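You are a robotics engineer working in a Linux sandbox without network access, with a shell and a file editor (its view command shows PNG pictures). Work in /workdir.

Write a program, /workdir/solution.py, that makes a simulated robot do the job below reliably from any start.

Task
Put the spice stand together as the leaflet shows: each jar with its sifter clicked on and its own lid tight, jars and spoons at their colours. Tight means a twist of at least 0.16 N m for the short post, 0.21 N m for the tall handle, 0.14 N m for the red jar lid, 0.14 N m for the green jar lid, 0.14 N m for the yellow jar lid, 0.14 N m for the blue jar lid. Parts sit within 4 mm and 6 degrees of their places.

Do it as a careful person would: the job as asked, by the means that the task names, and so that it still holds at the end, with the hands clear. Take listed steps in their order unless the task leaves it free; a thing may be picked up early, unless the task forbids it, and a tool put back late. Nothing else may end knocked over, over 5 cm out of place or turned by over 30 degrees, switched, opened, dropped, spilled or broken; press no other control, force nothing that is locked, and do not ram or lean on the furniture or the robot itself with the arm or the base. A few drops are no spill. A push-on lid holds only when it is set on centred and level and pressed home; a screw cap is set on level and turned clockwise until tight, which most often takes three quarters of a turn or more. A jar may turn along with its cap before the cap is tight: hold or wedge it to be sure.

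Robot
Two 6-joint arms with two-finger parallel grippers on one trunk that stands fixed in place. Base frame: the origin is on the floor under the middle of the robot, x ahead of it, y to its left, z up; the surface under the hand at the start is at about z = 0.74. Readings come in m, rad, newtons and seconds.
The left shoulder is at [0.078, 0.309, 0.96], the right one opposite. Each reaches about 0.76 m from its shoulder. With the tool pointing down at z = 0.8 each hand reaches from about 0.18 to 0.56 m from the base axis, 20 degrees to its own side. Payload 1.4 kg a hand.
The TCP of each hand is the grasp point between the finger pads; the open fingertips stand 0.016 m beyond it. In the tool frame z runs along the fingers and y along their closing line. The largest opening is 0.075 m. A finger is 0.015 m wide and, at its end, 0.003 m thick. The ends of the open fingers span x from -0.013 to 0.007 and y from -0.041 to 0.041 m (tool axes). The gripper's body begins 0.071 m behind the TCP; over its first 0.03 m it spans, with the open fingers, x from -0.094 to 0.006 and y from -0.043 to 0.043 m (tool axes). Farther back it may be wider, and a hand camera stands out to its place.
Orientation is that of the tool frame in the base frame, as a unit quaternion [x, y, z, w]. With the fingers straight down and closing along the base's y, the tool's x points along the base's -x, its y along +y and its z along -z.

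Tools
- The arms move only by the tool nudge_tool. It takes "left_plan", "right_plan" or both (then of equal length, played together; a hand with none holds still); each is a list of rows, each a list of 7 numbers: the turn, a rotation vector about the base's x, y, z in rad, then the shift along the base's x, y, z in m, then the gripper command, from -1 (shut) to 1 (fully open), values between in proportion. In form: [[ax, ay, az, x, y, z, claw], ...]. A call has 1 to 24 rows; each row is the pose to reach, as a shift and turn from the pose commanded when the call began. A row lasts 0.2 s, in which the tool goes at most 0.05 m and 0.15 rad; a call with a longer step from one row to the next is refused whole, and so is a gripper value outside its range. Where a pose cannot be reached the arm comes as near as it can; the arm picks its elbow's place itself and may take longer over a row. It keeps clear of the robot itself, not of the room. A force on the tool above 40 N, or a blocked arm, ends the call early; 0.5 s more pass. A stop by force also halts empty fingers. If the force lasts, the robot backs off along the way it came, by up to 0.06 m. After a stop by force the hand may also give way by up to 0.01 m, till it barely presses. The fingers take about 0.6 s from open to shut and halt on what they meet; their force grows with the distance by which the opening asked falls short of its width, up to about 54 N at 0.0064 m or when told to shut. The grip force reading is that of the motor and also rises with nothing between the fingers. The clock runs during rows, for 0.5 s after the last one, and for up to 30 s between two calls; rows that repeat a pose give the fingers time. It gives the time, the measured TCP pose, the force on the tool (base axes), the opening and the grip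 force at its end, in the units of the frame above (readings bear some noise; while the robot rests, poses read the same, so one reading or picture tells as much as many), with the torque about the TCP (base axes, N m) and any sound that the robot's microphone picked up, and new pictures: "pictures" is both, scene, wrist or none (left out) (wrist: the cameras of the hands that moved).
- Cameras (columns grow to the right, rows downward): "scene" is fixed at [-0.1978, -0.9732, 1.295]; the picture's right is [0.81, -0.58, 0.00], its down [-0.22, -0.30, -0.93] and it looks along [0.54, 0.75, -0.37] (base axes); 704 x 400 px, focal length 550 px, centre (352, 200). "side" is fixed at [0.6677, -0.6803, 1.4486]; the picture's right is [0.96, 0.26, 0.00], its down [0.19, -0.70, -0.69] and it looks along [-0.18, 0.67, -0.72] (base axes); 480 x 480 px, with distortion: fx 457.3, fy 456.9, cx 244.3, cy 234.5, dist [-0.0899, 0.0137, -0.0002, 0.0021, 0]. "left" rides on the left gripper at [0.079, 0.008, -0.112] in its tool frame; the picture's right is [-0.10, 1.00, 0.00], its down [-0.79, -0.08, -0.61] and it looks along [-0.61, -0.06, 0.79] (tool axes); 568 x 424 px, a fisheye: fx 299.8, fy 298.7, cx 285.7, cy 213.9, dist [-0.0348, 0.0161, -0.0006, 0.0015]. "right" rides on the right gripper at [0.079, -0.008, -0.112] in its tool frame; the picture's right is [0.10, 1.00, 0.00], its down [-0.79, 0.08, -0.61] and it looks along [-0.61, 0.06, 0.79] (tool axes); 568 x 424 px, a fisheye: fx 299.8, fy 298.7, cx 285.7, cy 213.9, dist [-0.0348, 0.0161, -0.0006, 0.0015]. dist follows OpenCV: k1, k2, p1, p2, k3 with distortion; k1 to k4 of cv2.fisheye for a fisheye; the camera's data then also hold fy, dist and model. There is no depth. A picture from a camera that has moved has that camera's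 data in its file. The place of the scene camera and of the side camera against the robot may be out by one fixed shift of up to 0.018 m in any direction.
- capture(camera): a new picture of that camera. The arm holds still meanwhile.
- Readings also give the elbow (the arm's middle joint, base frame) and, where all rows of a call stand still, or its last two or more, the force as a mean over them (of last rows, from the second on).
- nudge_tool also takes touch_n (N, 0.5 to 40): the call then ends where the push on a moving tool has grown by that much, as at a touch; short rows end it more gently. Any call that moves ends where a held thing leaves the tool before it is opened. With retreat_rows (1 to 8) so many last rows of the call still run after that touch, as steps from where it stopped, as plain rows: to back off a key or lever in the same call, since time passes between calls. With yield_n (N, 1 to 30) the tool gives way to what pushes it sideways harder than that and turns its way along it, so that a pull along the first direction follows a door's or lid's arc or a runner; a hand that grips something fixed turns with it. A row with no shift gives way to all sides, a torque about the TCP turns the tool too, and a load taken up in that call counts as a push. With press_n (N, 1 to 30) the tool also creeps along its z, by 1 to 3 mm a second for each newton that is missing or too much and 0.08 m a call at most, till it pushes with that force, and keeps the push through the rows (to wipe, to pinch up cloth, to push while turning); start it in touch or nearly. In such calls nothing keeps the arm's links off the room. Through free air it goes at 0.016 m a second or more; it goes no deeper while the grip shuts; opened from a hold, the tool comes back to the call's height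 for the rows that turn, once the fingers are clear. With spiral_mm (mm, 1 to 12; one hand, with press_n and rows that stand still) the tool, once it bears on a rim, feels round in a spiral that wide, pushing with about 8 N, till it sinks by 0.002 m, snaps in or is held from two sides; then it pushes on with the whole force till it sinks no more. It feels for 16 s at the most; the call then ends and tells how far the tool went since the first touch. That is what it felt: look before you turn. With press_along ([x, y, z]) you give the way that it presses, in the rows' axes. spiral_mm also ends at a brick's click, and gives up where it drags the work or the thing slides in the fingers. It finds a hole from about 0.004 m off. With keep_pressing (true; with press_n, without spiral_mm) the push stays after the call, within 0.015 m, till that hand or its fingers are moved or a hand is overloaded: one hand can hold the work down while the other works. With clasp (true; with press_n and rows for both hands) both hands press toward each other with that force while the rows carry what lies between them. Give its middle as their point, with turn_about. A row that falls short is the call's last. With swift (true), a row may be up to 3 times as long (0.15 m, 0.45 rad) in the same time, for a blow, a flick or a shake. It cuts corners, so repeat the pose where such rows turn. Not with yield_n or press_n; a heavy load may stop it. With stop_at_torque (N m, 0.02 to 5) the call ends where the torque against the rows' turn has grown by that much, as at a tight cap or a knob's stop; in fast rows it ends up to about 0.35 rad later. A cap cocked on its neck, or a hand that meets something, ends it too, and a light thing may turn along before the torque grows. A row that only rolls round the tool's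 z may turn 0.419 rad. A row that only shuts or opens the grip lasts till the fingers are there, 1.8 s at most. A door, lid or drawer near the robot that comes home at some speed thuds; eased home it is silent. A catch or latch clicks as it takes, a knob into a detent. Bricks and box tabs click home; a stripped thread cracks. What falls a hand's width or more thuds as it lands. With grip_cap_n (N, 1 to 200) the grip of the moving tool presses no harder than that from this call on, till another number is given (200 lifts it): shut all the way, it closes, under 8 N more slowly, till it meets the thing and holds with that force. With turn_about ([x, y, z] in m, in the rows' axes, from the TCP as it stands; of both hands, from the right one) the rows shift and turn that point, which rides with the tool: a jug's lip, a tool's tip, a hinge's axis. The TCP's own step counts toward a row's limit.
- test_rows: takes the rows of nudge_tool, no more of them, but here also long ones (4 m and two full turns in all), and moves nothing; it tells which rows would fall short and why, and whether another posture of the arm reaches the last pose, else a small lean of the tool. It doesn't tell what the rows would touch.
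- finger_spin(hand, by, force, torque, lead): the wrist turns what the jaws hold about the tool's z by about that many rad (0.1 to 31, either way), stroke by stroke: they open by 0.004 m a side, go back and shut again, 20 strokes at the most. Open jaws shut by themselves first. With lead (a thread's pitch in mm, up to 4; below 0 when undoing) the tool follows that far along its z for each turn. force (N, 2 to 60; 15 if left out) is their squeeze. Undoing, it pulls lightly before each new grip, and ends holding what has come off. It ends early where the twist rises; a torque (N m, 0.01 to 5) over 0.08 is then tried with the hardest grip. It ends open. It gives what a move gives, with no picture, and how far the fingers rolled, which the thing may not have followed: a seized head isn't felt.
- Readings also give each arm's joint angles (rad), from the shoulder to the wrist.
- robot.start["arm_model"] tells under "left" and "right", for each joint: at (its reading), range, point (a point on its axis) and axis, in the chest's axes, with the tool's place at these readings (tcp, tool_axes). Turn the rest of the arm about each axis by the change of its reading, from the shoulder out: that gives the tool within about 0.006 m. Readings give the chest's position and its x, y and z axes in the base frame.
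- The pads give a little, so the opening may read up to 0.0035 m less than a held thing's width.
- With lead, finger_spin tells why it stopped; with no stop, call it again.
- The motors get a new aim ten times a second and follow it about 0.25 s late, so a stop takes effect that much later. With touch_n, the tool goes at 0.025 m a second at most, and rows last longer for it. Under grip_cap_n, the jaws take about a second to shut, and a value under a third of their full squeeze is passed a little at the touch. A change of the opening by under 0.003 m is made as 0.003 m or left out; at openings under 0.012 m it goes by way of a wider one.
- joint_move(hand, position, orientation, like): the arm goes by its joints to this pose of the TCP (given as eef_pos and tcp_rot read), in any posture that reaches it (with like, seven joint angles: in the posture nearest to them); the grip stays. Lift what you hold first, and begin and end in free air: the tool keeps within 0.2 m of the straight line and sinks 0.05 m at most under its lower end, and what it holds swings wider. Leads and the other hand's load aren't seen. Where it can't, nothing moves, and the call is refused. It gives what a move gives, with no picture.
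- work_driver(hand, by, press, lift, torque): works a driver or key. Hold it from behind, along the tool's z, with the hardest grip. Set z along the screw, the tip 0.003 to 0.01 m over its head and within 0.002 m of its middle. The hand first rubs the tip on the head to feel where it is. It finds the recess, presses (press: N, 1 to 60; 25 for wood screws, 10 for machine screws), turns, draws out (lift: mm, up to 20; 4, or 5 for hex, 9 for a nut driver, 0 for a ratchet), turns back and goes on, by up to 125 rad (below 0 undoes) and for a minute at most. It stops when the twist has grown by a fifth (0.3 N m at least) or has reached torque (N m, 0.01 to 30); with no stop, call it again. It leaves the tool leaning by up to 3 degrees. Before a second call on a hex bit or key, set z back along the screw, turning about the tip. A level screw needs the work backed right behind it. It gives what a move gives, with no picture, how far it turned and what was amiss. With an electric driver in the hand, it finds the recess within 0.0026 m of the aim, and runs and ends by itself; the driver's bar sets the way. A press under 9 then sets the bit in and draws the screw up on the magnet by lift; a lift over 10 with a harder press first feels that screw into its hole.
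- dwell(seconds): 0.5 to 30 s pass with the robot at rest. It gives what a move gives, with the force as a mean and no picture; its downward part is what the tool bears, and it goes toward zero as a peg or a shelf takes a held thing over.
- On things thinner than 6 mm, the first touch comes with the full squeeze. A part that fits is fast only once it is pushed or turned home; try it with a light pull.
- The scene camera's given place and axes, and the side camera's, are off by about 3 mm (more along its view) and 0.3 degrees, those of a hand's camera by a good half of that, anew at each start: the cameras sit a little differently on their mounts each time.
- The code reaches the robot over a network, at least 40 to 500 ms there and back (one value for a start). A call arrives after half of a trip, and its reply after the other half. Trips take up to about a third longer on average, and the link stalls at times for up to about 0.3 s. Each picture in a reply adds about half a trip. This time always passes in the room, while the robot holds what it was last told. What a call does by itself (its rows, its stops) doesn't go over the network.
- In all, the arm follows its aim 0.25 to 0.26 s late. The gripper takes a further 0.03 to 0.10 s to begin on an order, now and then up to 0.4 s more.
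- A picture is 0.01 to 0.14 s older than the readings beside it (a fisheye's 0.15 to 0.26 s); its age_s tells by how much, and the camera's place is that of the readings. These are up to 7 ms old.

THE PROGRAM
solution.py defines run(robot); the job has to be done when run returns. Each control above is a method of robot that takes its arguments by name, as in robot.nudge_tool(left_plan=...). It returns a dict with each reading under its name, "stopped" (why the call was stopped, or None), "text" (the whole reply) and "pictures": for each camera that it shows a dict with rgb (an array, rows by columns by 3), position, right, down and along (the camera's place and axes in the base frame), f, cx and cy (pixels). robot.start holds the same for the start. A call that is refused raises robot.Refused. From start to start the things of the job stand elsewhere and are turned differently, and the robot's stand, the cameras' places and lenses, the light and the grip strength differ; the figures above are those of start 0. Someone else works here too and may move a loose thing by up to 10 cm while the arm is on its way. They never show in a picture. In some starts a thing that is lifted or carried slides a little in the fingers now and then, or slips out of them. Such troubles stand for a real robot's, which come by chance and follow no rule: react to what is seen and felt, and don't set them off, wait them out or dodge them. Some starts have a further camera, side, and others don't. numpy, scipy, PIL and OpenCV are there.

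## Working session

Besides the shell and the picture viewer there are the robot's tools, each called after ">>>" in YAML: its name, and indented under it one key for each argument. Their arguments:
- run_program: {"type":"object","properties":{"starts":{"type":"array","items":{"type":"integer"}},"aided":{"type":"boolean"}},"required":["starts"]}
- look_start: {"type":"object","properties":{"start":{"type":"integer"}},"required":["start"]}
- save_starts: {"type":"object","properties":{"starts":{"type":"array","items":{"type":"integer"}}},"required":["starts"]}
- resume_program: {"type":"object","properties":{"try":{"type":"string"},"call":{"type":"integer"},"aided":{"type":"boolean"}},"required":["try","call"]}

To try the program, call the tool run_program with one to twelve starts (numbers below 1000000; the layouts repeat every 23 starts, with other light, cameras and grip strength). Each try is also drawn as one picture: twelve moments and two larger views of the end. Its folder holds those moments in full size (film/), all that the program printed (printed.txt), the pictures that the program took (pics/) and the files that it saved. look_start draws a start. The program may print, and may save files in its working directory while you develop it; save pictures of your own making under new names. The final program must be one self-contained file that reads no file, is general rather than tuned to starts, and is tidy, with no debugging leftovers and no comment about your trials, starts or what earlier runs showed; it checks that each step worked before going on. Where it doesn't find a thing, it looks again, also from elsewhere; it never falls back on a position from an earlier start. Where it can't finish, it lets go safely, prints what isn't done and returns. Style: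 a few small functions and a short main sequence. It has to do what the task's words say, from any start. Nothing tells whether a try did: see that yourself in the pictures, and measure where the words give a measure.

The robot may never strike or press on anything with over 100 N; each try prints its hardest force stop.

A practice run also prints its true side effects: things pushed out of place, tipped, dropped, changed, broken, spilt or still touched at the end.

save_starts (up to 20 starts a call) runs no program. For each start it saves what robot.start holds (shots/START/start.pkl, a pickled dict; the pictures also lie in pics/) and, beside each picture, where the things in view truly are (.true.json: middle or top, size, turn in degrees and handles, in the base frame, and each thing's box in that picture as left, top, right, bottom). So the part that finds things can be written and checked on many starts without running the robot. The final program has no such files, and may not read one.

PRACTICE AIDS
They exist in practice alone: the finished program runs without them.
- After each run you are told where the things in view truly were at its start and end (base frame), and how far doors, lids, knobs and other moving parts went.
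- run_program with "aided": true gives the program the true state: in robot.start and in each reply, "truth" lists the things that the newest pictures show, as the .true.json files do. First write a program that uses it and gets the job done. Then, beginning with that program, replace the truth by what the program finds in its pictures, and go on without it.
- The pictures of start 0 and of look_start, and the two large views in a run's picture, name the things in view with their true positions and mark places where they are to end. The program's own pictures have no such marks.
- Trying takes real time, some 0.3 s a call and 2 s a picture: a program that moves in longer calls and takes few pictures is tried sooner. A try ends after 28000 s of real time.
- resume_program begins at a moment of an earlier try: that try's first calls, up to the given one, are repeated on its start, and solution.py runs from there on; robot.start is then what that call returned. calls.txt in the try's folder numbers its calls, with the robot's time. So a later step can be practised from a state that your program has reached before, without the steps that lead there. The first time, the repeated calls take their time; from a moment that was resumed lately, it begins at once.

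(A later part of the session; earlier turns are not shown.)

>>> run_program:
  starts: [150,151,152,153,154,155,156,157,158,159,160,161]

```text
start 150: the program ran to its end; ended at 3280 s after 1725 calls; force stops 0; side effects: none; picture: runs/059_start150/film.png
truly, at the start (base frame, m): spice stand base middle [0.475, 0.009, 0.754], turned -37.0 degrees; holder plate middle [0.414, 0.244, 0.763], turned -45.0 degrees; paprika spice jar middle [0.418, -0.14, 0.785], turned -173.0 degrees; red measuring spoon middle [0.229, 0.006, 0.746], turned -127.0 degrees; sage spice jar middle [0.474, -0.213, 0.785], turned -72.0 degrees; green measuring spoon middle [0.241, 0.089, 0.746], turned -138.0 degrees; mustard spice jar middle [0.583, -0.086, 0.785], turned -18.0 degrees; yellow measuring spoon middle [0.265, 0.142, 0.745], turned -135.0 degrees; allspice spice jar middle [0.664, 0.095, 0.785], turned 134.0 degrees; blue measuring spoon middle [0.29, 0.181, 0.745], turned -140.0 degrees; short post middle [0.551, 0.218, 0.753], turned 90.0 degrees; tall handle middle [0.601, 0.15, 0.753], turned -17.0 degrees; white sifter middle [0.362, -0.084, 0.744], turned -83.0 degrees; red jar lid middle [0.686, -0.028, 0.75], turned 103.0 degrees; white sifter middle [0.32, 0.037, 0.744], turned 135.0 degrees; green jar lid middle [0.67, -0.128, 0.75], turned 146.0 degrees
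truly, at the end (base frame, m): spice stand base middle [0.424, 0.035, 0.754], turned -34.0 degrees; holder plate middle [0.423, 0.036, 0.807], turned -115.0 degrees; paprika spice jar middle [0.441, -0.011, 0.801], turned -39.0 degrees; red measuring spoon middle [0.396, -0.022, 0.812], turned -25.0 degrees; sage spice jar middle [0.472, 0.053, 0.801], turned -177.0 degrees; green measuring spoon middle [0.482, 0.009, 0.809], turned 65.0 degrees; mustard spice jar middle [0.407, 0.084, 0.801], turned -36.0 degrees; yellow measuring spoon middle [0.451, 0.096, 0.806], turned 155.0 degrees; allspice spice jar middle [0.377, 0.02, 0.801], turned 97.0 degrees; blue measuring spoon middle [0.363, 0.064, 0.804], turned -116.0 degrees; short post middle [0.424, 0.035, 0.786], turned 146.0 degrees; tall handle middle [0.424, 0.035, 0.853], turned 107.0 degrees; white sifter middle [0.472, 0.053, 0.845], turned -94.0 degrees; red jar lid middle [0.441, -0.011, 0.842], turned -81.0 degrees; white sifter middle [0.407, 0.084, 0.845], turned -16.0 degrees; green jar lid middle [0.472, 0.053, 0.842], turned -64.0 degrees
The spice stand is put together.

start 151: the program ran to its end; ended at 3810 s after 1911 calls; force stops 0; side effects: none; picture: runs/059_start151/film.png
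truly, at the start (base frame, m): spice stand base middle [0.54, -0.037, 0.754], turned -78.0 degrees; holder plate middle [0.661, 0.17, 0.763], turned -97.0 degrees; paprika spice jar middle [0.364, -0.214, 0.785], turned -109.0 degrees; red measuring spoon middle [0.382, 0.195, 0.746], turned -176.0 degrees; sage spice jar middle [0.454, -0.189, 0.785], turned -86.0 degrees; green measuring spoon middle [0.437, 0.21, 0.746], turned 180.0 degrees; mustard spice jar middle [0.564, -0.193, 0.785], turned -98.0 degrees; yellow measuring spoon middle [0.49, 0.201, 0.745], turned 178.0 degrees; allspice spice jar middle [0.703, -0.209, 0.785], turned 154.0 degrees; blue measuring spoon middle [0.531, 0.223, 0.745], turned 178.0 degrees; short post middle [0.687, -0.032, 0.753], turned 17.0 degrees; tall handle middle [0.379, -0.099, 0.753], turned -140.0 degrees; white sifter middle [0.386, 0.069, 0.744], turned -3.0 degrees; red jar lid middle [0.567, -0.264, 0.75], turned 91.0 degrees; white sifter middle [0.449, 0.103, 0.744], turned 90.0 degrees; green jar lid middle [0.654, -0.286, 0.75], turned 147.0 degrees
truly, at the end (base frame, m): spice stand base middle [0.431, -0.058, 0.754], turned -106.0 degrees; holder plate middle [0.432, -0.057, 0.807], turned -91.0 degrees; paprika spice jar middle [0.465, -0.093, 0.801], turned -149.0 degrees; red measuring spoon middle [0.431, -0.12, 0.812], turned 0.0 degrees; sage spice jar middle [0.467, -0.022, 0.801], turned -71.0 degrees; green measuring spoon middle [0.437, 0.21, 0.746], turned 180.0 degrees; mustard spice jar middle [0.397, -0.02, 0.801], turned -163.0 degrees; yellow measuring spoon middle [0.433, 0.009, 0.806], turned -180.0 degrees; allspice spice jar middle [0.395, -0.093, 0.801], turned -141.0 degrees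; blue measuring spoon middle [0.365, -0.056, 0.804], turned -90.0 degrees; short post middle [0.431, -0.058, 0.786], turned 104.0 degrees; tall handle middle [0.431, -0.058, 0.853], turned 23.0 degrees; white sifter middle [0.395, -0.093, 0.845], turned -48.0 degrees; red jar lid middle [0.465, -0.093, 0.842], turned -135.0 degrees; white sifter middle [0.467, -0.022, 0.845], turned 68.0 degrees; green jar lid middle [0.467, -0.022, 0.842], turned -52.0 degrees
the plate does not enter its seat
no hand can bring the green spoon to its place
no hand can bring the green spoon to its place
no hand can bring the green spoon to its place
no hand can bring the green spoon to its place
no hand can bring the green spoon to its place
no hand can bring the green spoon to its place
no hand can bring the green spoon to its place
no hand can bring the green spoon to its place
no hand can bring the green spoon to its place
no hand can bring the green spoon to its place
no hand can bring the green spoon to its place
no hand can bring the green spoon to its place
no hand can bring the green spoon to its place
no hand can bring the green spoon to its place
Not done: green spoon

start 152: the program ran to its end; ended at 3535 s after 1590 calls; force stops 0; side effects: none; picture: runs/059_start152/film.png
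truly, at the start (base frame, m): spice stand base middle [0.515, -0.036, 0.754], turned -90.0 degrees; holder plate middle [0.697, 0.151, 0.763], turned -88.0 degrees; paprika spice jar middle [0.384, -0.194, 0.785], turned 5.0 degrees; red measuring spoon middle [0.359, 0.22, 0.746], turned -179.0 degrees; sage spice jar middle [0.38, -0.115, 0.785], turned -95.0 degrees; green measuring spoon middle [0.429, 0.218, 0.746], turned 175.0 degrees; mustard spice jar middle [0.502, -0.178, 0.785], turned 102.0 degrees; yellow measuring spoon middle [0.48, 0.205, 0.745], turned 178.0 degrees; allspice spice jar middle [0.619, -0.185, 0.785], turned -157.0 degrees; blue measuring spoon middle [0.57, 0.198, 0.745], turned -174.0 degrees; short post middle [0.742, -0.083, 0.753], turned -166.0 degrees; tall handle middle [0.375, 0.021, 0.753], turned 170.0 degrees; white sifter middle [0.368, 0.113, 0.744], turned 22.0 degrees; red jar lid middle [0.66, -0.297, 0.75], turned 3.0 degrees; white sifter middle [0.438, 0.106, 0.744], turned 107.0 degrees; green jar lid middle [0.709, -0.224, 0.75], turned 63.0 degrees
truly, at the end (base frame, m): spice stand base middle [0.444, -0.052, 0.754], turned -98.0 degrees; holder plate middle [0.443, -0.051, 0.807], turned -129.0 degrees; paprika spice jar middle [0.447, -0.102, 0.801], turned -49.0 degrees; red measuring spoon middle [0.403, -0.099, 0.812], turned -39.0 degrees; sage spice jar middle [0.492, -0.046, 0.801], turned -103.0 degrees; green measuring spoon middle [0.493, -0.093, 0.809], turned 50.0 degrees; mustard spice jar middle [0.44, -0.001, 0.801], turned 132.0 degrees; yellow measuring spoon middle [0.485, 0.0, 0.806], turned 140.0 degrees; allspice spice jar middle [0.393, -0.056, 0.801], turned 74.0 degrees;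 blue measuring spoon middle [0.392, -0.009, 0.804], turned -129.0 degrees; short post middle [0.444, -0.052, 0.786], turned 118.0 degrees; tall handle middle [0.444, -0.052, 0.853], turned 160.0 degrees; white sifter middle [0.447, -0.102, 0.845], turned 65.0 degrees; red jar lid middle [0.447, -0.102, 0.842], turned -127.0 degrees; white sifter middle [0.44, -0.001, 0.845], turned -5.0 degrees; green jar lid middle [0.492, -0.046, 0.842], turned -133.0 degrees
The spice stand is put together.

start 153: the program ran to its end; ended at 3512 s after 1756 calls; force stops 0; side effects: none; picture: runs/059_start153/film.png
truly, at the start (base frame, m): spice stand base middle [0.537, 0.007, 0.754], turned 167.0 degrees; holder plate middle [0.665, 0.23, 0.763], turned -90.0 degrees; paprika spice jar middle [0.373, -0.13, 0.785], turned -117.0 degrees; red measuring spoon middle [0.368, 0.237, 0.746], turned 169.0 degrees; sage spice jar middle [0.474, -0.131, 0.785], turned -94.0 degrees; green measuring spoon middle [0.44, 0.256, 0.746], turned -176.0 degrees; mustard spice jar middle [0.555, -0.147, 0.785], turned 67.0 degrees; yellow measuring spoon middle [0.489, 0.255, 0.745], turned -177.0 degrees; allspice spice jar middle [0.711, -0.176, 0.785], turned 53.0 degrees; blue measuring spoon middle [0.55, 0.264, 0.745], turned 175.0 degrees; short post middle [0.397, -0.003, 0.753], turned 102.0 degrees; tall handle middle [0.717, -0.012, 0.753], turned -12.0 degrees; white sifter middle [0.379, 0.121, 0.744], turned -148.0 degrees; red jar lid middle [0.554, -0.219, 0.75], turned -3.0 degrees; white sifter middle [0.444, 0.155, 0.744], turned 90.0 degrees; green jar lid middle [0.629, -0.205, 0.75], turned 94.0 degrees
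truly, at the end (base frame, m): spice stand base middle [0.418, 0.046, 0.754], turned 158.0 degrees; holder plate middle [0.419, 0.047, 0.807], turned -154.0 degrees; paprika spice jar middle [0.403, 0.001, 0.801], turned 6.0 degrees; red measuring spoon middle [0.362, 0.02, 0.812], turned -64.0 degrees; sage spice jar middle [0.465, 0.032, 0.801], turned 13.0 degrees; green measuring spoon middle [0.446, -0.011, 0.809], turned 26.0 degrees; mustard spice jar middle [0.436, 0.094, 0.801], turned -2.0 degrees; yellow measuring spoon middle [0.478, 0.076, 0.806], turned 116.0 degrees; allspice spice jar middle [0.372, 0.065, 0.801], turned 26.0 degrees; blue measuring spoon middle [0.389, 0.108, 0.804], turned -153.0 degrees; short post middle [0.418, 0.046, 0.786], turned -25.0 degrees; tall handle middle [0.418, 0.046, 0.853], turned -167.0 degrees; white sifter middle [0.436, 0.094, 0.845], turned -15.0 degrees; red jar lid middle [0.403, 0.001, 0.842], turned -144.0 degrees; white sifter middle [0.372, 0.065, 0.845], turned 71.0 degrees; green jar lid middle [0.465, 0.032, 0.842], turned -125.0 degrees
something has been moved
The spice stand is put together.

start 154: the program ran to its end; ended at 3404 s after 1714 calls; force stops 0; side effects: none; picture: runs/059_start154/film.png
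truly, at the start (base frame, m): spice stand base middle [0.352, 0.018, 0.754], turned -90.0 degrees; holder plate middle [0.466, 0.216, 0.763], turned -89.0 degrees; paprika spice jar middle [0.253, -0.139, 0.785], turned 15.0 degrees; red measuring spoon middle [0.227, 0.267, 0.746], turned 170.0 degrees; sage spice jar middle [0.318, -0.128, 0.785], turned -90.0 degrees; green measuring spoon middle [0.291, 0.25, 0.746], turned 176.0 degrees; mustard spice jar middle [0.458, -0.144, 0.785], turned -90.0 degrees; yellow measuring spoon middle [0.343, 0.27, 0.745], turned 178.0 degrees; allspice spice jar middle [0.583, -0.21, 0.785], turned 127.0 degrees; blue measuring spoon middle [0.418, 0.249, 0.745], turned -172.0 degrees; short post middle [0.498, 0.001, 0.753], turned -161.0 degrees; tall handle middle [0.547, -0.107, 0.753], turned -95.0 degrees; white sifter middle [0.225, 0.038, 0.744], turned 134.0 degrees; red jar lid middle [0.385, -0.177, 0.75], turned 104.0 degrees; white sifter middle [0.279, 0.139, 0.744], turned 165.0 degrees; green jar lid middle [0.461, -0.225, 0.75], turned 99.0 degrees
truly, at the end (base frame, m): spice stand base middle [0.352, 0.024, 0.754], turned -103.0 degrees; holder plate middle [0.352, 0.024, 0.807], turned -144.0 degrees; paprika spice jar middle [0.343, -0.024, 0.801], turned -115.0 degrees; red measuring spoon middle [0.301, -0.012, 0.812], turned -55.0 degrees; sage spice jar middle [0.402, 0.015, 0.801], turned -155.0 degrees; green measuring spoon middle [0.39, -0.028, 0.809], turned 35.0 degrees; mustard spice jar middle [0.361, 0.073, 0.801], turned -101.0 degrees; yellow measuring spoon middle [0.406, 0.063, 0.806], turned 125.0 degrees; allspice spice jar middle [0.302, 0.033, 0.801], turned 109.0 degrees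; blue measuring spoon middle [0.313, 0.079, 0.804], turned -145.0 degrees; short post middle [0.352, 0.024, 0.786], turned -15.0 degrees; tall handle middle [0.352, 0.024, 0.853], turned -150.0 degrees; white sifter middle [0.343, -0.024, 0.845], turned 157.0 degrees; red jar lid middle [0.343, -0.024, 0.842], turned -176.0 degrees; white sifter middle [0.302, 0.033, 0.845], turned -42.0 degrees; green jar lid middle [0.402, 0.015, 0.842], turned -134.0 degrees
the right arm was stopped
the right arm was stopped
the left arm was stopped
The spice stand is put together.

start 155: the program ran to its end; ended at 3354 s after 1652 calls; force stops 0; side effects: none; picture: runs/059_start155/film.png
truly, at the start (base frame, m): spice stand base middle [0.386, -0.095, 0.754], turned -4.0 degrees; holder plate middle [0.605, 0.106, 0.763], turned -84.0 degrees; paprika spice jar middle [0.341, -0.229, 0.785], turned -17.0 degrees; red measuring spoon middle [0.323, 0.153, 0.746], turned -168.0 degrees; sage spice jar middle [0.439, -0.23, 0.785], turned -68.0 degrees; green measuring spoon middle [0.388, 0.157, 0.746], turned 178.0 degrees; mustard spice jar middle [0.519, -0.214, 0.785], turned -99.0 degrees; yellow measuring spoon middle [0.438, 0.158, 0.745], turned 178.0 degrees; allspice spice jar middle [0.644, -0.266, 0.785], turned -134.0 degrees; blue measuring spoon middle [0.48, 0.165, 0.745], turned 177.0 degrees; short post middle [0.598, -0.053, 0.753], turned -95.0 degrees; tall handle middle [0.634, -0.151, 0.753], turned 19.0 degrees; white sifter middle [0.319, 0.036, 0.744], turned 90.0 degrees; red jar lid middle [0.522, -0.282, 0.75], turned 90.0 degrees; white sifter middle [0.401, 0.062, 0.744], turned 89.0 degrees; green jar lid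 middle [0.567, -0.348, 0.75], turned 168.0 degrees
truly, at the end (base frame, m): spice stand base middle [0.386, -0.096, 0.754], turned -4.0 degrees; holder plate middle [0.387, -0.095, 0.807], turned -116.0 degrees; paprika spice jar middle [0.403, -0.143, 0.801], turned 169.0 degrees; red measuring spoon middle [0.361, -0.151, 0.812], turned -26.0 degrees; sage spice jar middle [0.435, -0.077, 0.801], turned -91.0 degrees; green measuring spoon middle [0.446, -0.122, 0.809], turned 64.0 degrees; mustard spice jar middle [0.371, -0.046, 0.801], turned -14.0 degrees; yellow measuring spoon middle [0.415, -0.035, 0.806], turned 155.0 degrees; allspice spice jar middle [0.339, -0.111, 0.801], turned -102.0 degrees; blue measuring spoon middle [0.326, -0.066, 0.804], turned -116.0 degrees; short post middle [0.386, -0.096, 0.786], turned 124.0 degrees; tall handle middle [0.386, -0.096, 0.853], turned 91.0 degrees; white sifter middle [0.403, -0.143, 0.845], turned -4.0 degrees; red jar lid middle [0.403, -0.143, 0.842], turned 78.0 degrees; white sifter middle [0.339, -0.111, 0.845], turned 83.0 degrees; green jar lid middle [0.435, -0.077, 0.842], turned -37.0 degrees
something has been moved
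The spice stand is put together.

start 156: the program ran to its end; ended at 3203 s after 1620 calls; force stops 0; side effects: none; picture: runs/059_start156/film.png
truly, at the start (base frame, m): spice stand base middle [0.466, -0.08, 0.754], turned 92.0 degrees; holder plate middle [0.601, 0.12, 0.762], turned 101.0 degrees; paprika spice jar middle [0.311, -0.256, 0.785], turned 162.0 degrees; red measuring spoon middle [0.316, 0.145, 0.746], turned -172.0 degrees; sage spice jar middle [0.425, -0.253, 0.785], turned -27.0 degrees; green measuring spoon middle [0.382, 0.163, 0.746], turned -180.0 degrees; mustard spice jar middle [0.59, -0.158, 0.785], turned -87.0 degrees; yellow measuring spoon middle [0.438, 0.163, 0.745], turned 180.0 degrees; allspice spice jar middle [0.59, -0.23, 0.785], turned -91.0 degrees; blue measuring spoon middle [0.485, 0.165, 0.745], turned 180.0 degrees; short post middle [0.666, -0.069, 0.753], turned 101.0 degrees; tall handle middle [0.334, -0.104, 0.753], turned -176.0 degrees; white sifter middle [0.314, 0.032, 0.744], turned 165.0 degrees; red jar lid middle [0.503, -0.243, 0.75], turned 105.0 degrees; white sifter middle [0.382, 0.067, 0.744], turned 80.0 degrees; green jar lid middle [0.702, -0.286, 0.75], turned -130.0 degrees
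truly, at the end (base frame, m): spice stand base middle [0.447, -0.114, 0.754], turned 74.0 degrees; holder plate middle [0.447, -0.114, 0.807], turned 31.0 degrees; paprika spice jar middle [0.459, -0.067, 0.801], turned -127.0 degrees; red measuring spoon middle [0.502, -0.082, 0.812], turned 120.0 degrees; sage spice jar middle [0.398, -0.101, 0.801], turned 99.0 degrees; green measuring spoon middle [0.415, -0.06, 0.809], turned -149.0 degrees; mustard spice jar middle [0.435, -0.163, 0.801], turned -48.0 degrees; yellow measuring spoon middle [0.39, -0.148, 0.806], turned -57.0 degrees; allspice spice jar middle [0.494, -0.127, 0.801], turned -157.0 degrees; blue measuring spoon middle [0.482, -0.172, 0.804], turned 31.0 degrees; short post middle [0.447, -0.114, 0.786], turned 179.0 degrees; tall handle middle [0.447, -0.114, 0.853], turned 74.0 degrees; white sifter middle [0.459, -0.067, 0.845], turned 156.0 degrees; red jar lid middle [0.459, -0.067, 0.842], turned -77.0 degrees; white sifter middle [0.435, -0.163, 0.845], turned 175.0 degrees; green jar lid middle [0.398, -0.101, 0.842], turned 42.0 degrees
the left arm was stopped
The spice stand is put together.

start 157: the program ran to its end; ended at 3966 s after 1757 calls; force stops 0; side effects: none; picture: runs/059_start157/film.png
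truly, at the start (base frame, m): spice stand base middle [0.445, -0.014, 0.754], turned -45.0 degrees; holder plate middle [0.41, 0.237, 0.763], turned -50.0 degrees; paprika spice jar middle [0.443, -0.225, 0.785], turned -43.0 degrees; red measuring spoon middle [0.217, 0.022, 0.746], turned -147.0 degrees; sage spice jar middle [0.482, -0.167, 0.785], turned -63.0 degrees; green measuring spoon middle [0.246, 0.095, 0.746], turned -136.0 degrees; mustard spice jar middle [0.568, -0.104, 0.785], turned -32.0 degrees; yellow measuring spoon middle [0.265, 0.142, 0.745], turned -135.0 degrees; allspice spice jar middle [0.665, -0.063, 0.785], turned -59.0 degrees; blue measuring spoon middle [0.302, 0.176, 0.745], turned -141.0 degrees; short post middle [0.615, 0.003, 0.753], turned -5.0 degrees; tall handle middle [0.571, 0.123, 0.753], turned -40.0 degrees; white sifter middle [0.327, -0.068, 0.744], turned -131.0 degrees; red jar lid middle [0.658, -0.174, 0.75], turned 81.0 degrees; white sifter middle [0.319, 0.034, 0.744], turned 137.0 degrees; green jar lid middle [0.749, -0.029, 0.75], turned -24.0 degrees
truly, at the end (base frame, m): spice stand base middle [0.426, -0.047, 0.754], turned -48.0 degrees; holder plate middle [0.426, -0.047, 0.807], turned -148.0 degrees; paprika spice jar middle [0.414, -0.097, 0.801], turned -125.0 degrees; red measuring spoon middle [0.373, -0.079, 0.812], turned -58.0 degrees; sage spice jar middle [0.474, -0.058, 0.801], turned 139.0 degrees; green measuring spoon middle [0.46, -0.102, 0.809], turned 32.0 degrees; mustard spice jar middle [0.438, 0.001, 0.801], turned -16.0 degrees; yellow measuring spoon middle [0.482, -0.011, 0.806], turned 121.0 degrees; allspice spice jar middle [0.377, -0.034, 0.801], turned 65.0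 degrees; blue measuring spoon middle [0.391, 0.011, 0.804], turned -147.0 degrees; short post middle [0.426, -0.047, 0.786], turned 150.0 degrees; tall handle middle [0.426, -0.047, 0.853], turned 122.0 degrees; white sifter middle [0.414, -0.097, 0.845], turned 154.0 degrees; red jar lid middle [0.414, -0.097, 0.842], turned -92.0 degrees; white sifter middle [0.438, 0.001, 0.845], turned 86.0 degrees; green jar lid middle [0.474, -0.058, 0.842], turned 175.0 degrees
The spice stand is put together.

start 158: the program ran to its end; ended at 3540 s after 1655 calls; force stops 0; side effects: none; picture: runs/059_start158/film.png
truly, at the start (base frame, m): spice stand base middle [0.464, -0.031, 0.754], turned 88.0 degrees; holder plate middle [0.665, 0.18, 0.763], turned -90.0 degrees; paprika spice jar middle [0.389, -0.179, 0.785], turned -29.0 degrees; red measuring spoon middle [0.368, 0.218, 0.746], turned 171.0 degrees; sage spice jar middle [0.46, -0.192, 0.785], turned -88.0 degrees; green measuring spoon middle [0.44, 0.2, 0.746], turned -177.0 degrees; mustard spice jar middle [0.649, -0.087, 0.785], turned -4.0 degrees; yellow measuring spoon middle [0.493, 0.209, 0.745], turned 178.0 degrees; allspice spice jar middle [0.734, -0.185, 0.785], turned 14.0 degrees; blue measuring spoon middle [0.549, 0.213, 0.745], turned -171.0 degrees; short post middle [0.75, -0.017, 0.753], turned -19.0 degrees; tall handle middle [0.634, 0.019, 0.753], turned -96.0 degrees; white sifter middle [0.378, 0.095, 0.744], turned -8.0 degrees; red jar lid middle [0.613, -0.164, 0.75], turned 105.0 degrees; white sifter middle [0.446, 0.109, 0.744], turned 91.0 degrees; green jar lid middle [0.573, -0.299, 0.75], turned -73.0 degrees
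truly, at the end (base frame, m): spice stand base middle [0.432, -0.05, 0.754], turned 89.0 degrees; holder plate middle [0.432, -0.051, 0.807], turned -144.0 degrees; paprika spice jar middle [0.424, -0.1, 0.801], turned -94.0 degrees; red measuring spoon middle [0.381, -0.088, 0.812], turned -53.0 degrees; sage spice jar middle [0.481, -0.058, 0.801], turned -97.0 degrees; green measuring spoon middle [0.471, -0.102, 0.809], turned 36.0 degrees; mustard spice jar middle [0.439, -0.002, 0.801], turned -144.0 degrees; yellow measuring spoon middle [0.486, -0.011, 0.806], turned 127.0 degrees; allspice spice jar middle [0.382, -0.043, 0.801], turned -37.0 degrees; blue measuring spoon middle [0.392, 0.003, 0.804], turned -143.0 degrees; short post middle [0.432, -0.05, 0.786], turned 9.0 degrees; tall handle middle [0.432, -0.05, 0.853], turned 152.0 degrees; white sifter middle [0.439, -0.002, 0.845], turned -123.0 degrees; red jar lid middle [0.424, -0.1, 0.842], turned -37.0 degrees; white sifter middle [0.382, -0.043, 0.845], turned 31.0 degrees; green jar lid middle [0.481, -0.058, 0.842], turned 83.0 degrees
The spice stand is put together.

start 159: the program ran to its end; ended at 3488 s after 1698 calls; force stops 0; side effects: none; picture: runs/059_start159/film.png
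truly, at the start (base frame, m): spice stand base middle [0.502, -0.02, 0.754], turned -86.0 degrees; holder plate middle [0.563, 0.178, 0.76], turned -3.0 degrees; paprika spice jar middle [0.392, -0.158, 0.785], turned -84.0 degrees; red measuring spoon middle [0.367, 0.198, 0.746], turned -173.0 degrees; sage spice jar middle [0.475, -0.199, 0.785], turned -137.0 degrees; green measuring spoon middle [0.429, 0.196, 0.746], turned 179.0 degrees; mustard spice jar middle [0.554, -0.18, 0.785], turned -99.0 degrees; yellow measuring spoon middle [0.503, 0.217, 0.745], turned -179.0 degrees; allspice spice jar middle [0.703, -0.048, 0.785], turned -4.0 degrees; blue measuring spoon middle [0.551, 0.22, 0.745], turned -179.0 degrees; short post middle [0.377, 0.016, 0.753], turned 75.0 degrees; tall handle middle [0.678, -0.121, 0.753], turned -74.0 degrees; white sifter middle [0.366, 0.101, 0.744], turned 89.0 degrees; red jar lid middle [0.558, -0.255, 0.75], turned 77.0 degrees; white sifter middle [0.444, 0.105, 0.744], turned 90.0 degrees; green jar lid middle [0.673, -0.198, 0.75], turned 179.0 degrees
truly, at the end (base frame, m): spice stand base middle [0.432, -0.064, 0.754], turned -90.0 degrees; holder plate middle [0.431, -0.064, 0.807], turned -63.0 degrees; paprika spice jar middle [0.477, -0.08, 0.801], turned 128.0 degrees; red measuring spoon middle [0.459, -0.12, 0.812], turned 27.0 degrees; sage spice jar middle [0.448, -0.016, 0.801], turned -127.0 degrees; green measuring spoon middle [0.489, -0.034, 0.809], turned 116.0 degrees; mustard spice jar middle [0.385, -0.047, 0.801], turned -122.0 degrees; yellow measuring spoon middle [0.401, -0.004, 0.806], turned -153.0 degrees; allspice spice jar middle [0.414, -0.111, 0.801], turned 5.0 degrees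; blue measuring spoon middle [0.371, -0.093, 0.804], turned -63.0 degrees; short post middle [0.432, -0.064, 0.786], turned 30.0 degrees; tall handle middle [0.432, -0.064, 0.853], turned 73.0 degrees; white sifter middle [0.414, -0.111, 0.845], turned 137.0 degrees; red jar lid middle [0.477, -0.08, 0.842], turned -135.0 degrees; white sifter middle [0.448, -0.016, 0.845], turned -41.0 degrees; green jar lid middle [0.448, -0.016, 0.842], turned 5.0 degrees
the left arm was stopped
The spice stand is put together.

start 160: the program ran to its end; ended at 3594 s after 1510 calls; force stops 0; side effects: none; picture: runs/059_start160/film.png
truly, at the start (base frame, m): spice stand base middle [0.375, -0.095, 0.754], turned -93.0 degrees; holder plate middle [0.507, 0.104, 0.763], turned -90.0 degrees; paprika spice jar middle [0.212, -0.213, 0.785], turned -95.0 degrees; red measuring spoon middle [0.217, 0.148, 0.746], turned 176.0 degrees; sage spice jar middle [0.311, -0.237, 0.785], turned 127.0 degrees; green measuring spoon middle [0.274, 0.172, 0.746], turned 176.0 degrees; mustard spice jar middle [0.427, -0.233, 0.785], turned -91.0 degrees; yellow measuring spoon middle [0.338, 0.17, 0.745], turned 180.0 degrees; allspice spice jar middle [0.627, -0.26, 0.785], turned 142.0 degrees; blue measuring spoon middle [0.381, 0.137, 0.745], turned 177.0 degrees; short post middle [0.236, 0.044, 0.753], turned -91.0 degrees; tall handle middle [0.551, -0.352, 0.753], turned -21.0 degrees; white sifter middle [0.236, -0.101, 0.744], turned -105.0 degrees; red jar lid middle [0.511, -0.224, 0.75], turned 113.0 degrees; white sifter middle [0.297, 0.07, 0.744], turned 21.0 degrees; green jar lid middle [0.408, -0.321, 0.75], turned 84.0 degrees
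truly, at the end (base frame, m): spice stand base middle [0.375, -0.096, 0.754], turned -94.0 degrees; holder plate middle [0.376, -0.096, 0.807], turned -112.0 degrees; paprika spice jar middle [0.395, -0.141, 0.801], turned -137.0 degrees; red measuring spoon middle [0.352, -0.154, 0.812], turned -22.0 degrees; sage spice jar middle [0.422, -0.077, 0.801], turned 115.0 degrees; green measuring spoon middle [0.436, -0.121, 0.809], turned 68.0 degrees; mustard spice jar middle [0.357, -0.049, 0.801], turned -52.0 degrees; yellow measuring spoon middle [0.401, -0.034, 0.806], turned 159.0 degrees; allspice spice jar middle [0.33, -0.116, 0.801], turned 176.0 degrees; blue measuring spoon middle [0.313, -0.07, 0.804], turned -113.0 degrees; short post middle [0.375, -0.096, 0.786], turned 149.0 degrees; tall handle middle [0.375, -0.096, 0.853], turned 75.0 degrees; white sifter middle [0.357, -0.049, 0.845], turned 33.0 degrees; red jar lid middle [0.395, -0.141, 0.842], turned -122.0 degrees; white sifter middle [0.33, -0.116, 0.845], turned 34.0 degrees; green jar lid middle [0.422, -0.077, 0.842], turned -124.0 degrees
The spice stand is put together.

start 161: the program ran to its end; ended at 3812 s after 1738 calls; force stops 0; side effects: none; picture: runs/059_start161/film.png
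truly, at the start (base frame, m): spice stand base middle [0.499, -0.066, 0.754], turned -89.0 degrees; holder plate middle [0.664, 0.133, 0.763], turned -87.0 degrees; paprika spice jar middle [0.364, -0.202, 0.785], turned 170.0 degrees; red measuring spoon middle [0.369, 0.142, 0.746], turned -170.0 degrees; sage spice jar middle [0.476, -0.197, 0.785], turned -96.0 degrees; green measuring spoon middle [0.432, 0.171, 0.746], turned -176.0 degrees; mustard spice jar middle [0.598, -0.253, 0.785], turned -66.0 degrees; yellow measuring spoon middle [0.493, 0.155, 0.745], turned 179.0 degrees; allspice spice jar middle [0.63, -0.095, 0.785], turned -21.0 degrees; blue measuring spoon middle [0.54, 0.166, 0.745], turned 168.0 degrees; short post middle [0.728, -0.205, 0.753], turned -90.0 degrees; tall handle middle [0.718, -0.025, 0.753], turned 13.0 degrees; white sifter middle [0.372, 0.044, 0.744], turned -84.0 degrees; red jar lid middle [0.588, -0.339, 0.75], turned -97.0 degrees; white sifter middle [0.45, 0.058, 0.744], turned 82.0 degrees; green jar lid middle [0.696, -0.314, 0.75], turned -90.0 degrees
truly, at the end (base frame, m): spice stand base middle [0.444, -0.07, 0.754], turned -99.0 degrees; holder plate middle [0.444, -0.071, 0.807], turned -61.0 degrees; paprika spice jar middle [0.493, -0.083, 0.801], turned -51.0 degrees; red measuring spoon middle [0.474, -0.125, 0.812], turned 29.0 degrees; sage spice jar middle [0.457, -0.023, 0.801], turned -34.0 degrees; green measuring spoon middle [0.5, -0.038, 0.809], turned 117.0 degrees; mustard spice jar middle [0.395, -0.056, 0.801], turned -140.0 degrees; yellow measuring spoon middle [0.412, -0.013, 0.806], turned -151.0 degrees; allspice spice jar middle [0.429, -0.119, 0.801], turned -76.0 degrees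; blue measuring spoon middle [0.385, -0.102, 0.804], turned -62.0 degrees; short post middle [0.444, -0.07, 0.786], turned 89.0 degrees; tall handle middle [0.444, -0.07, 0.853], turned 122.0 degrees; white sifter middle [0.429, -0.119, 0.845], turned -20.0 degrees; red jar lid middle [0.493, -0.083, 0.842], turned 70.0 degrees; white sifter middle [0.395, -0.056, 0.845], turned 22.0 degrees; green jar lid middle [0.457, -0.023, 0.842], turned 129.0 degrees
The spice stand is put together.
```

```bash
cd /workdir; ls; ls runs | tail -20
```

```text
build.py
dev
pics
runs
shots
solution.py
src
src_036
src_040
src_041
src_046
src_047
src_053
src_055
src_059
start0
tools_truth.py
056_start142
057_start142
058_start126
058_start134
058_start142
058_start88
058_start94
058_start96
059_start150
059_start151
059_start152
059_start153
059_start154
059_start155
059_start156
059_start157
059_start158
059_start159
059_start160
059_start161
```

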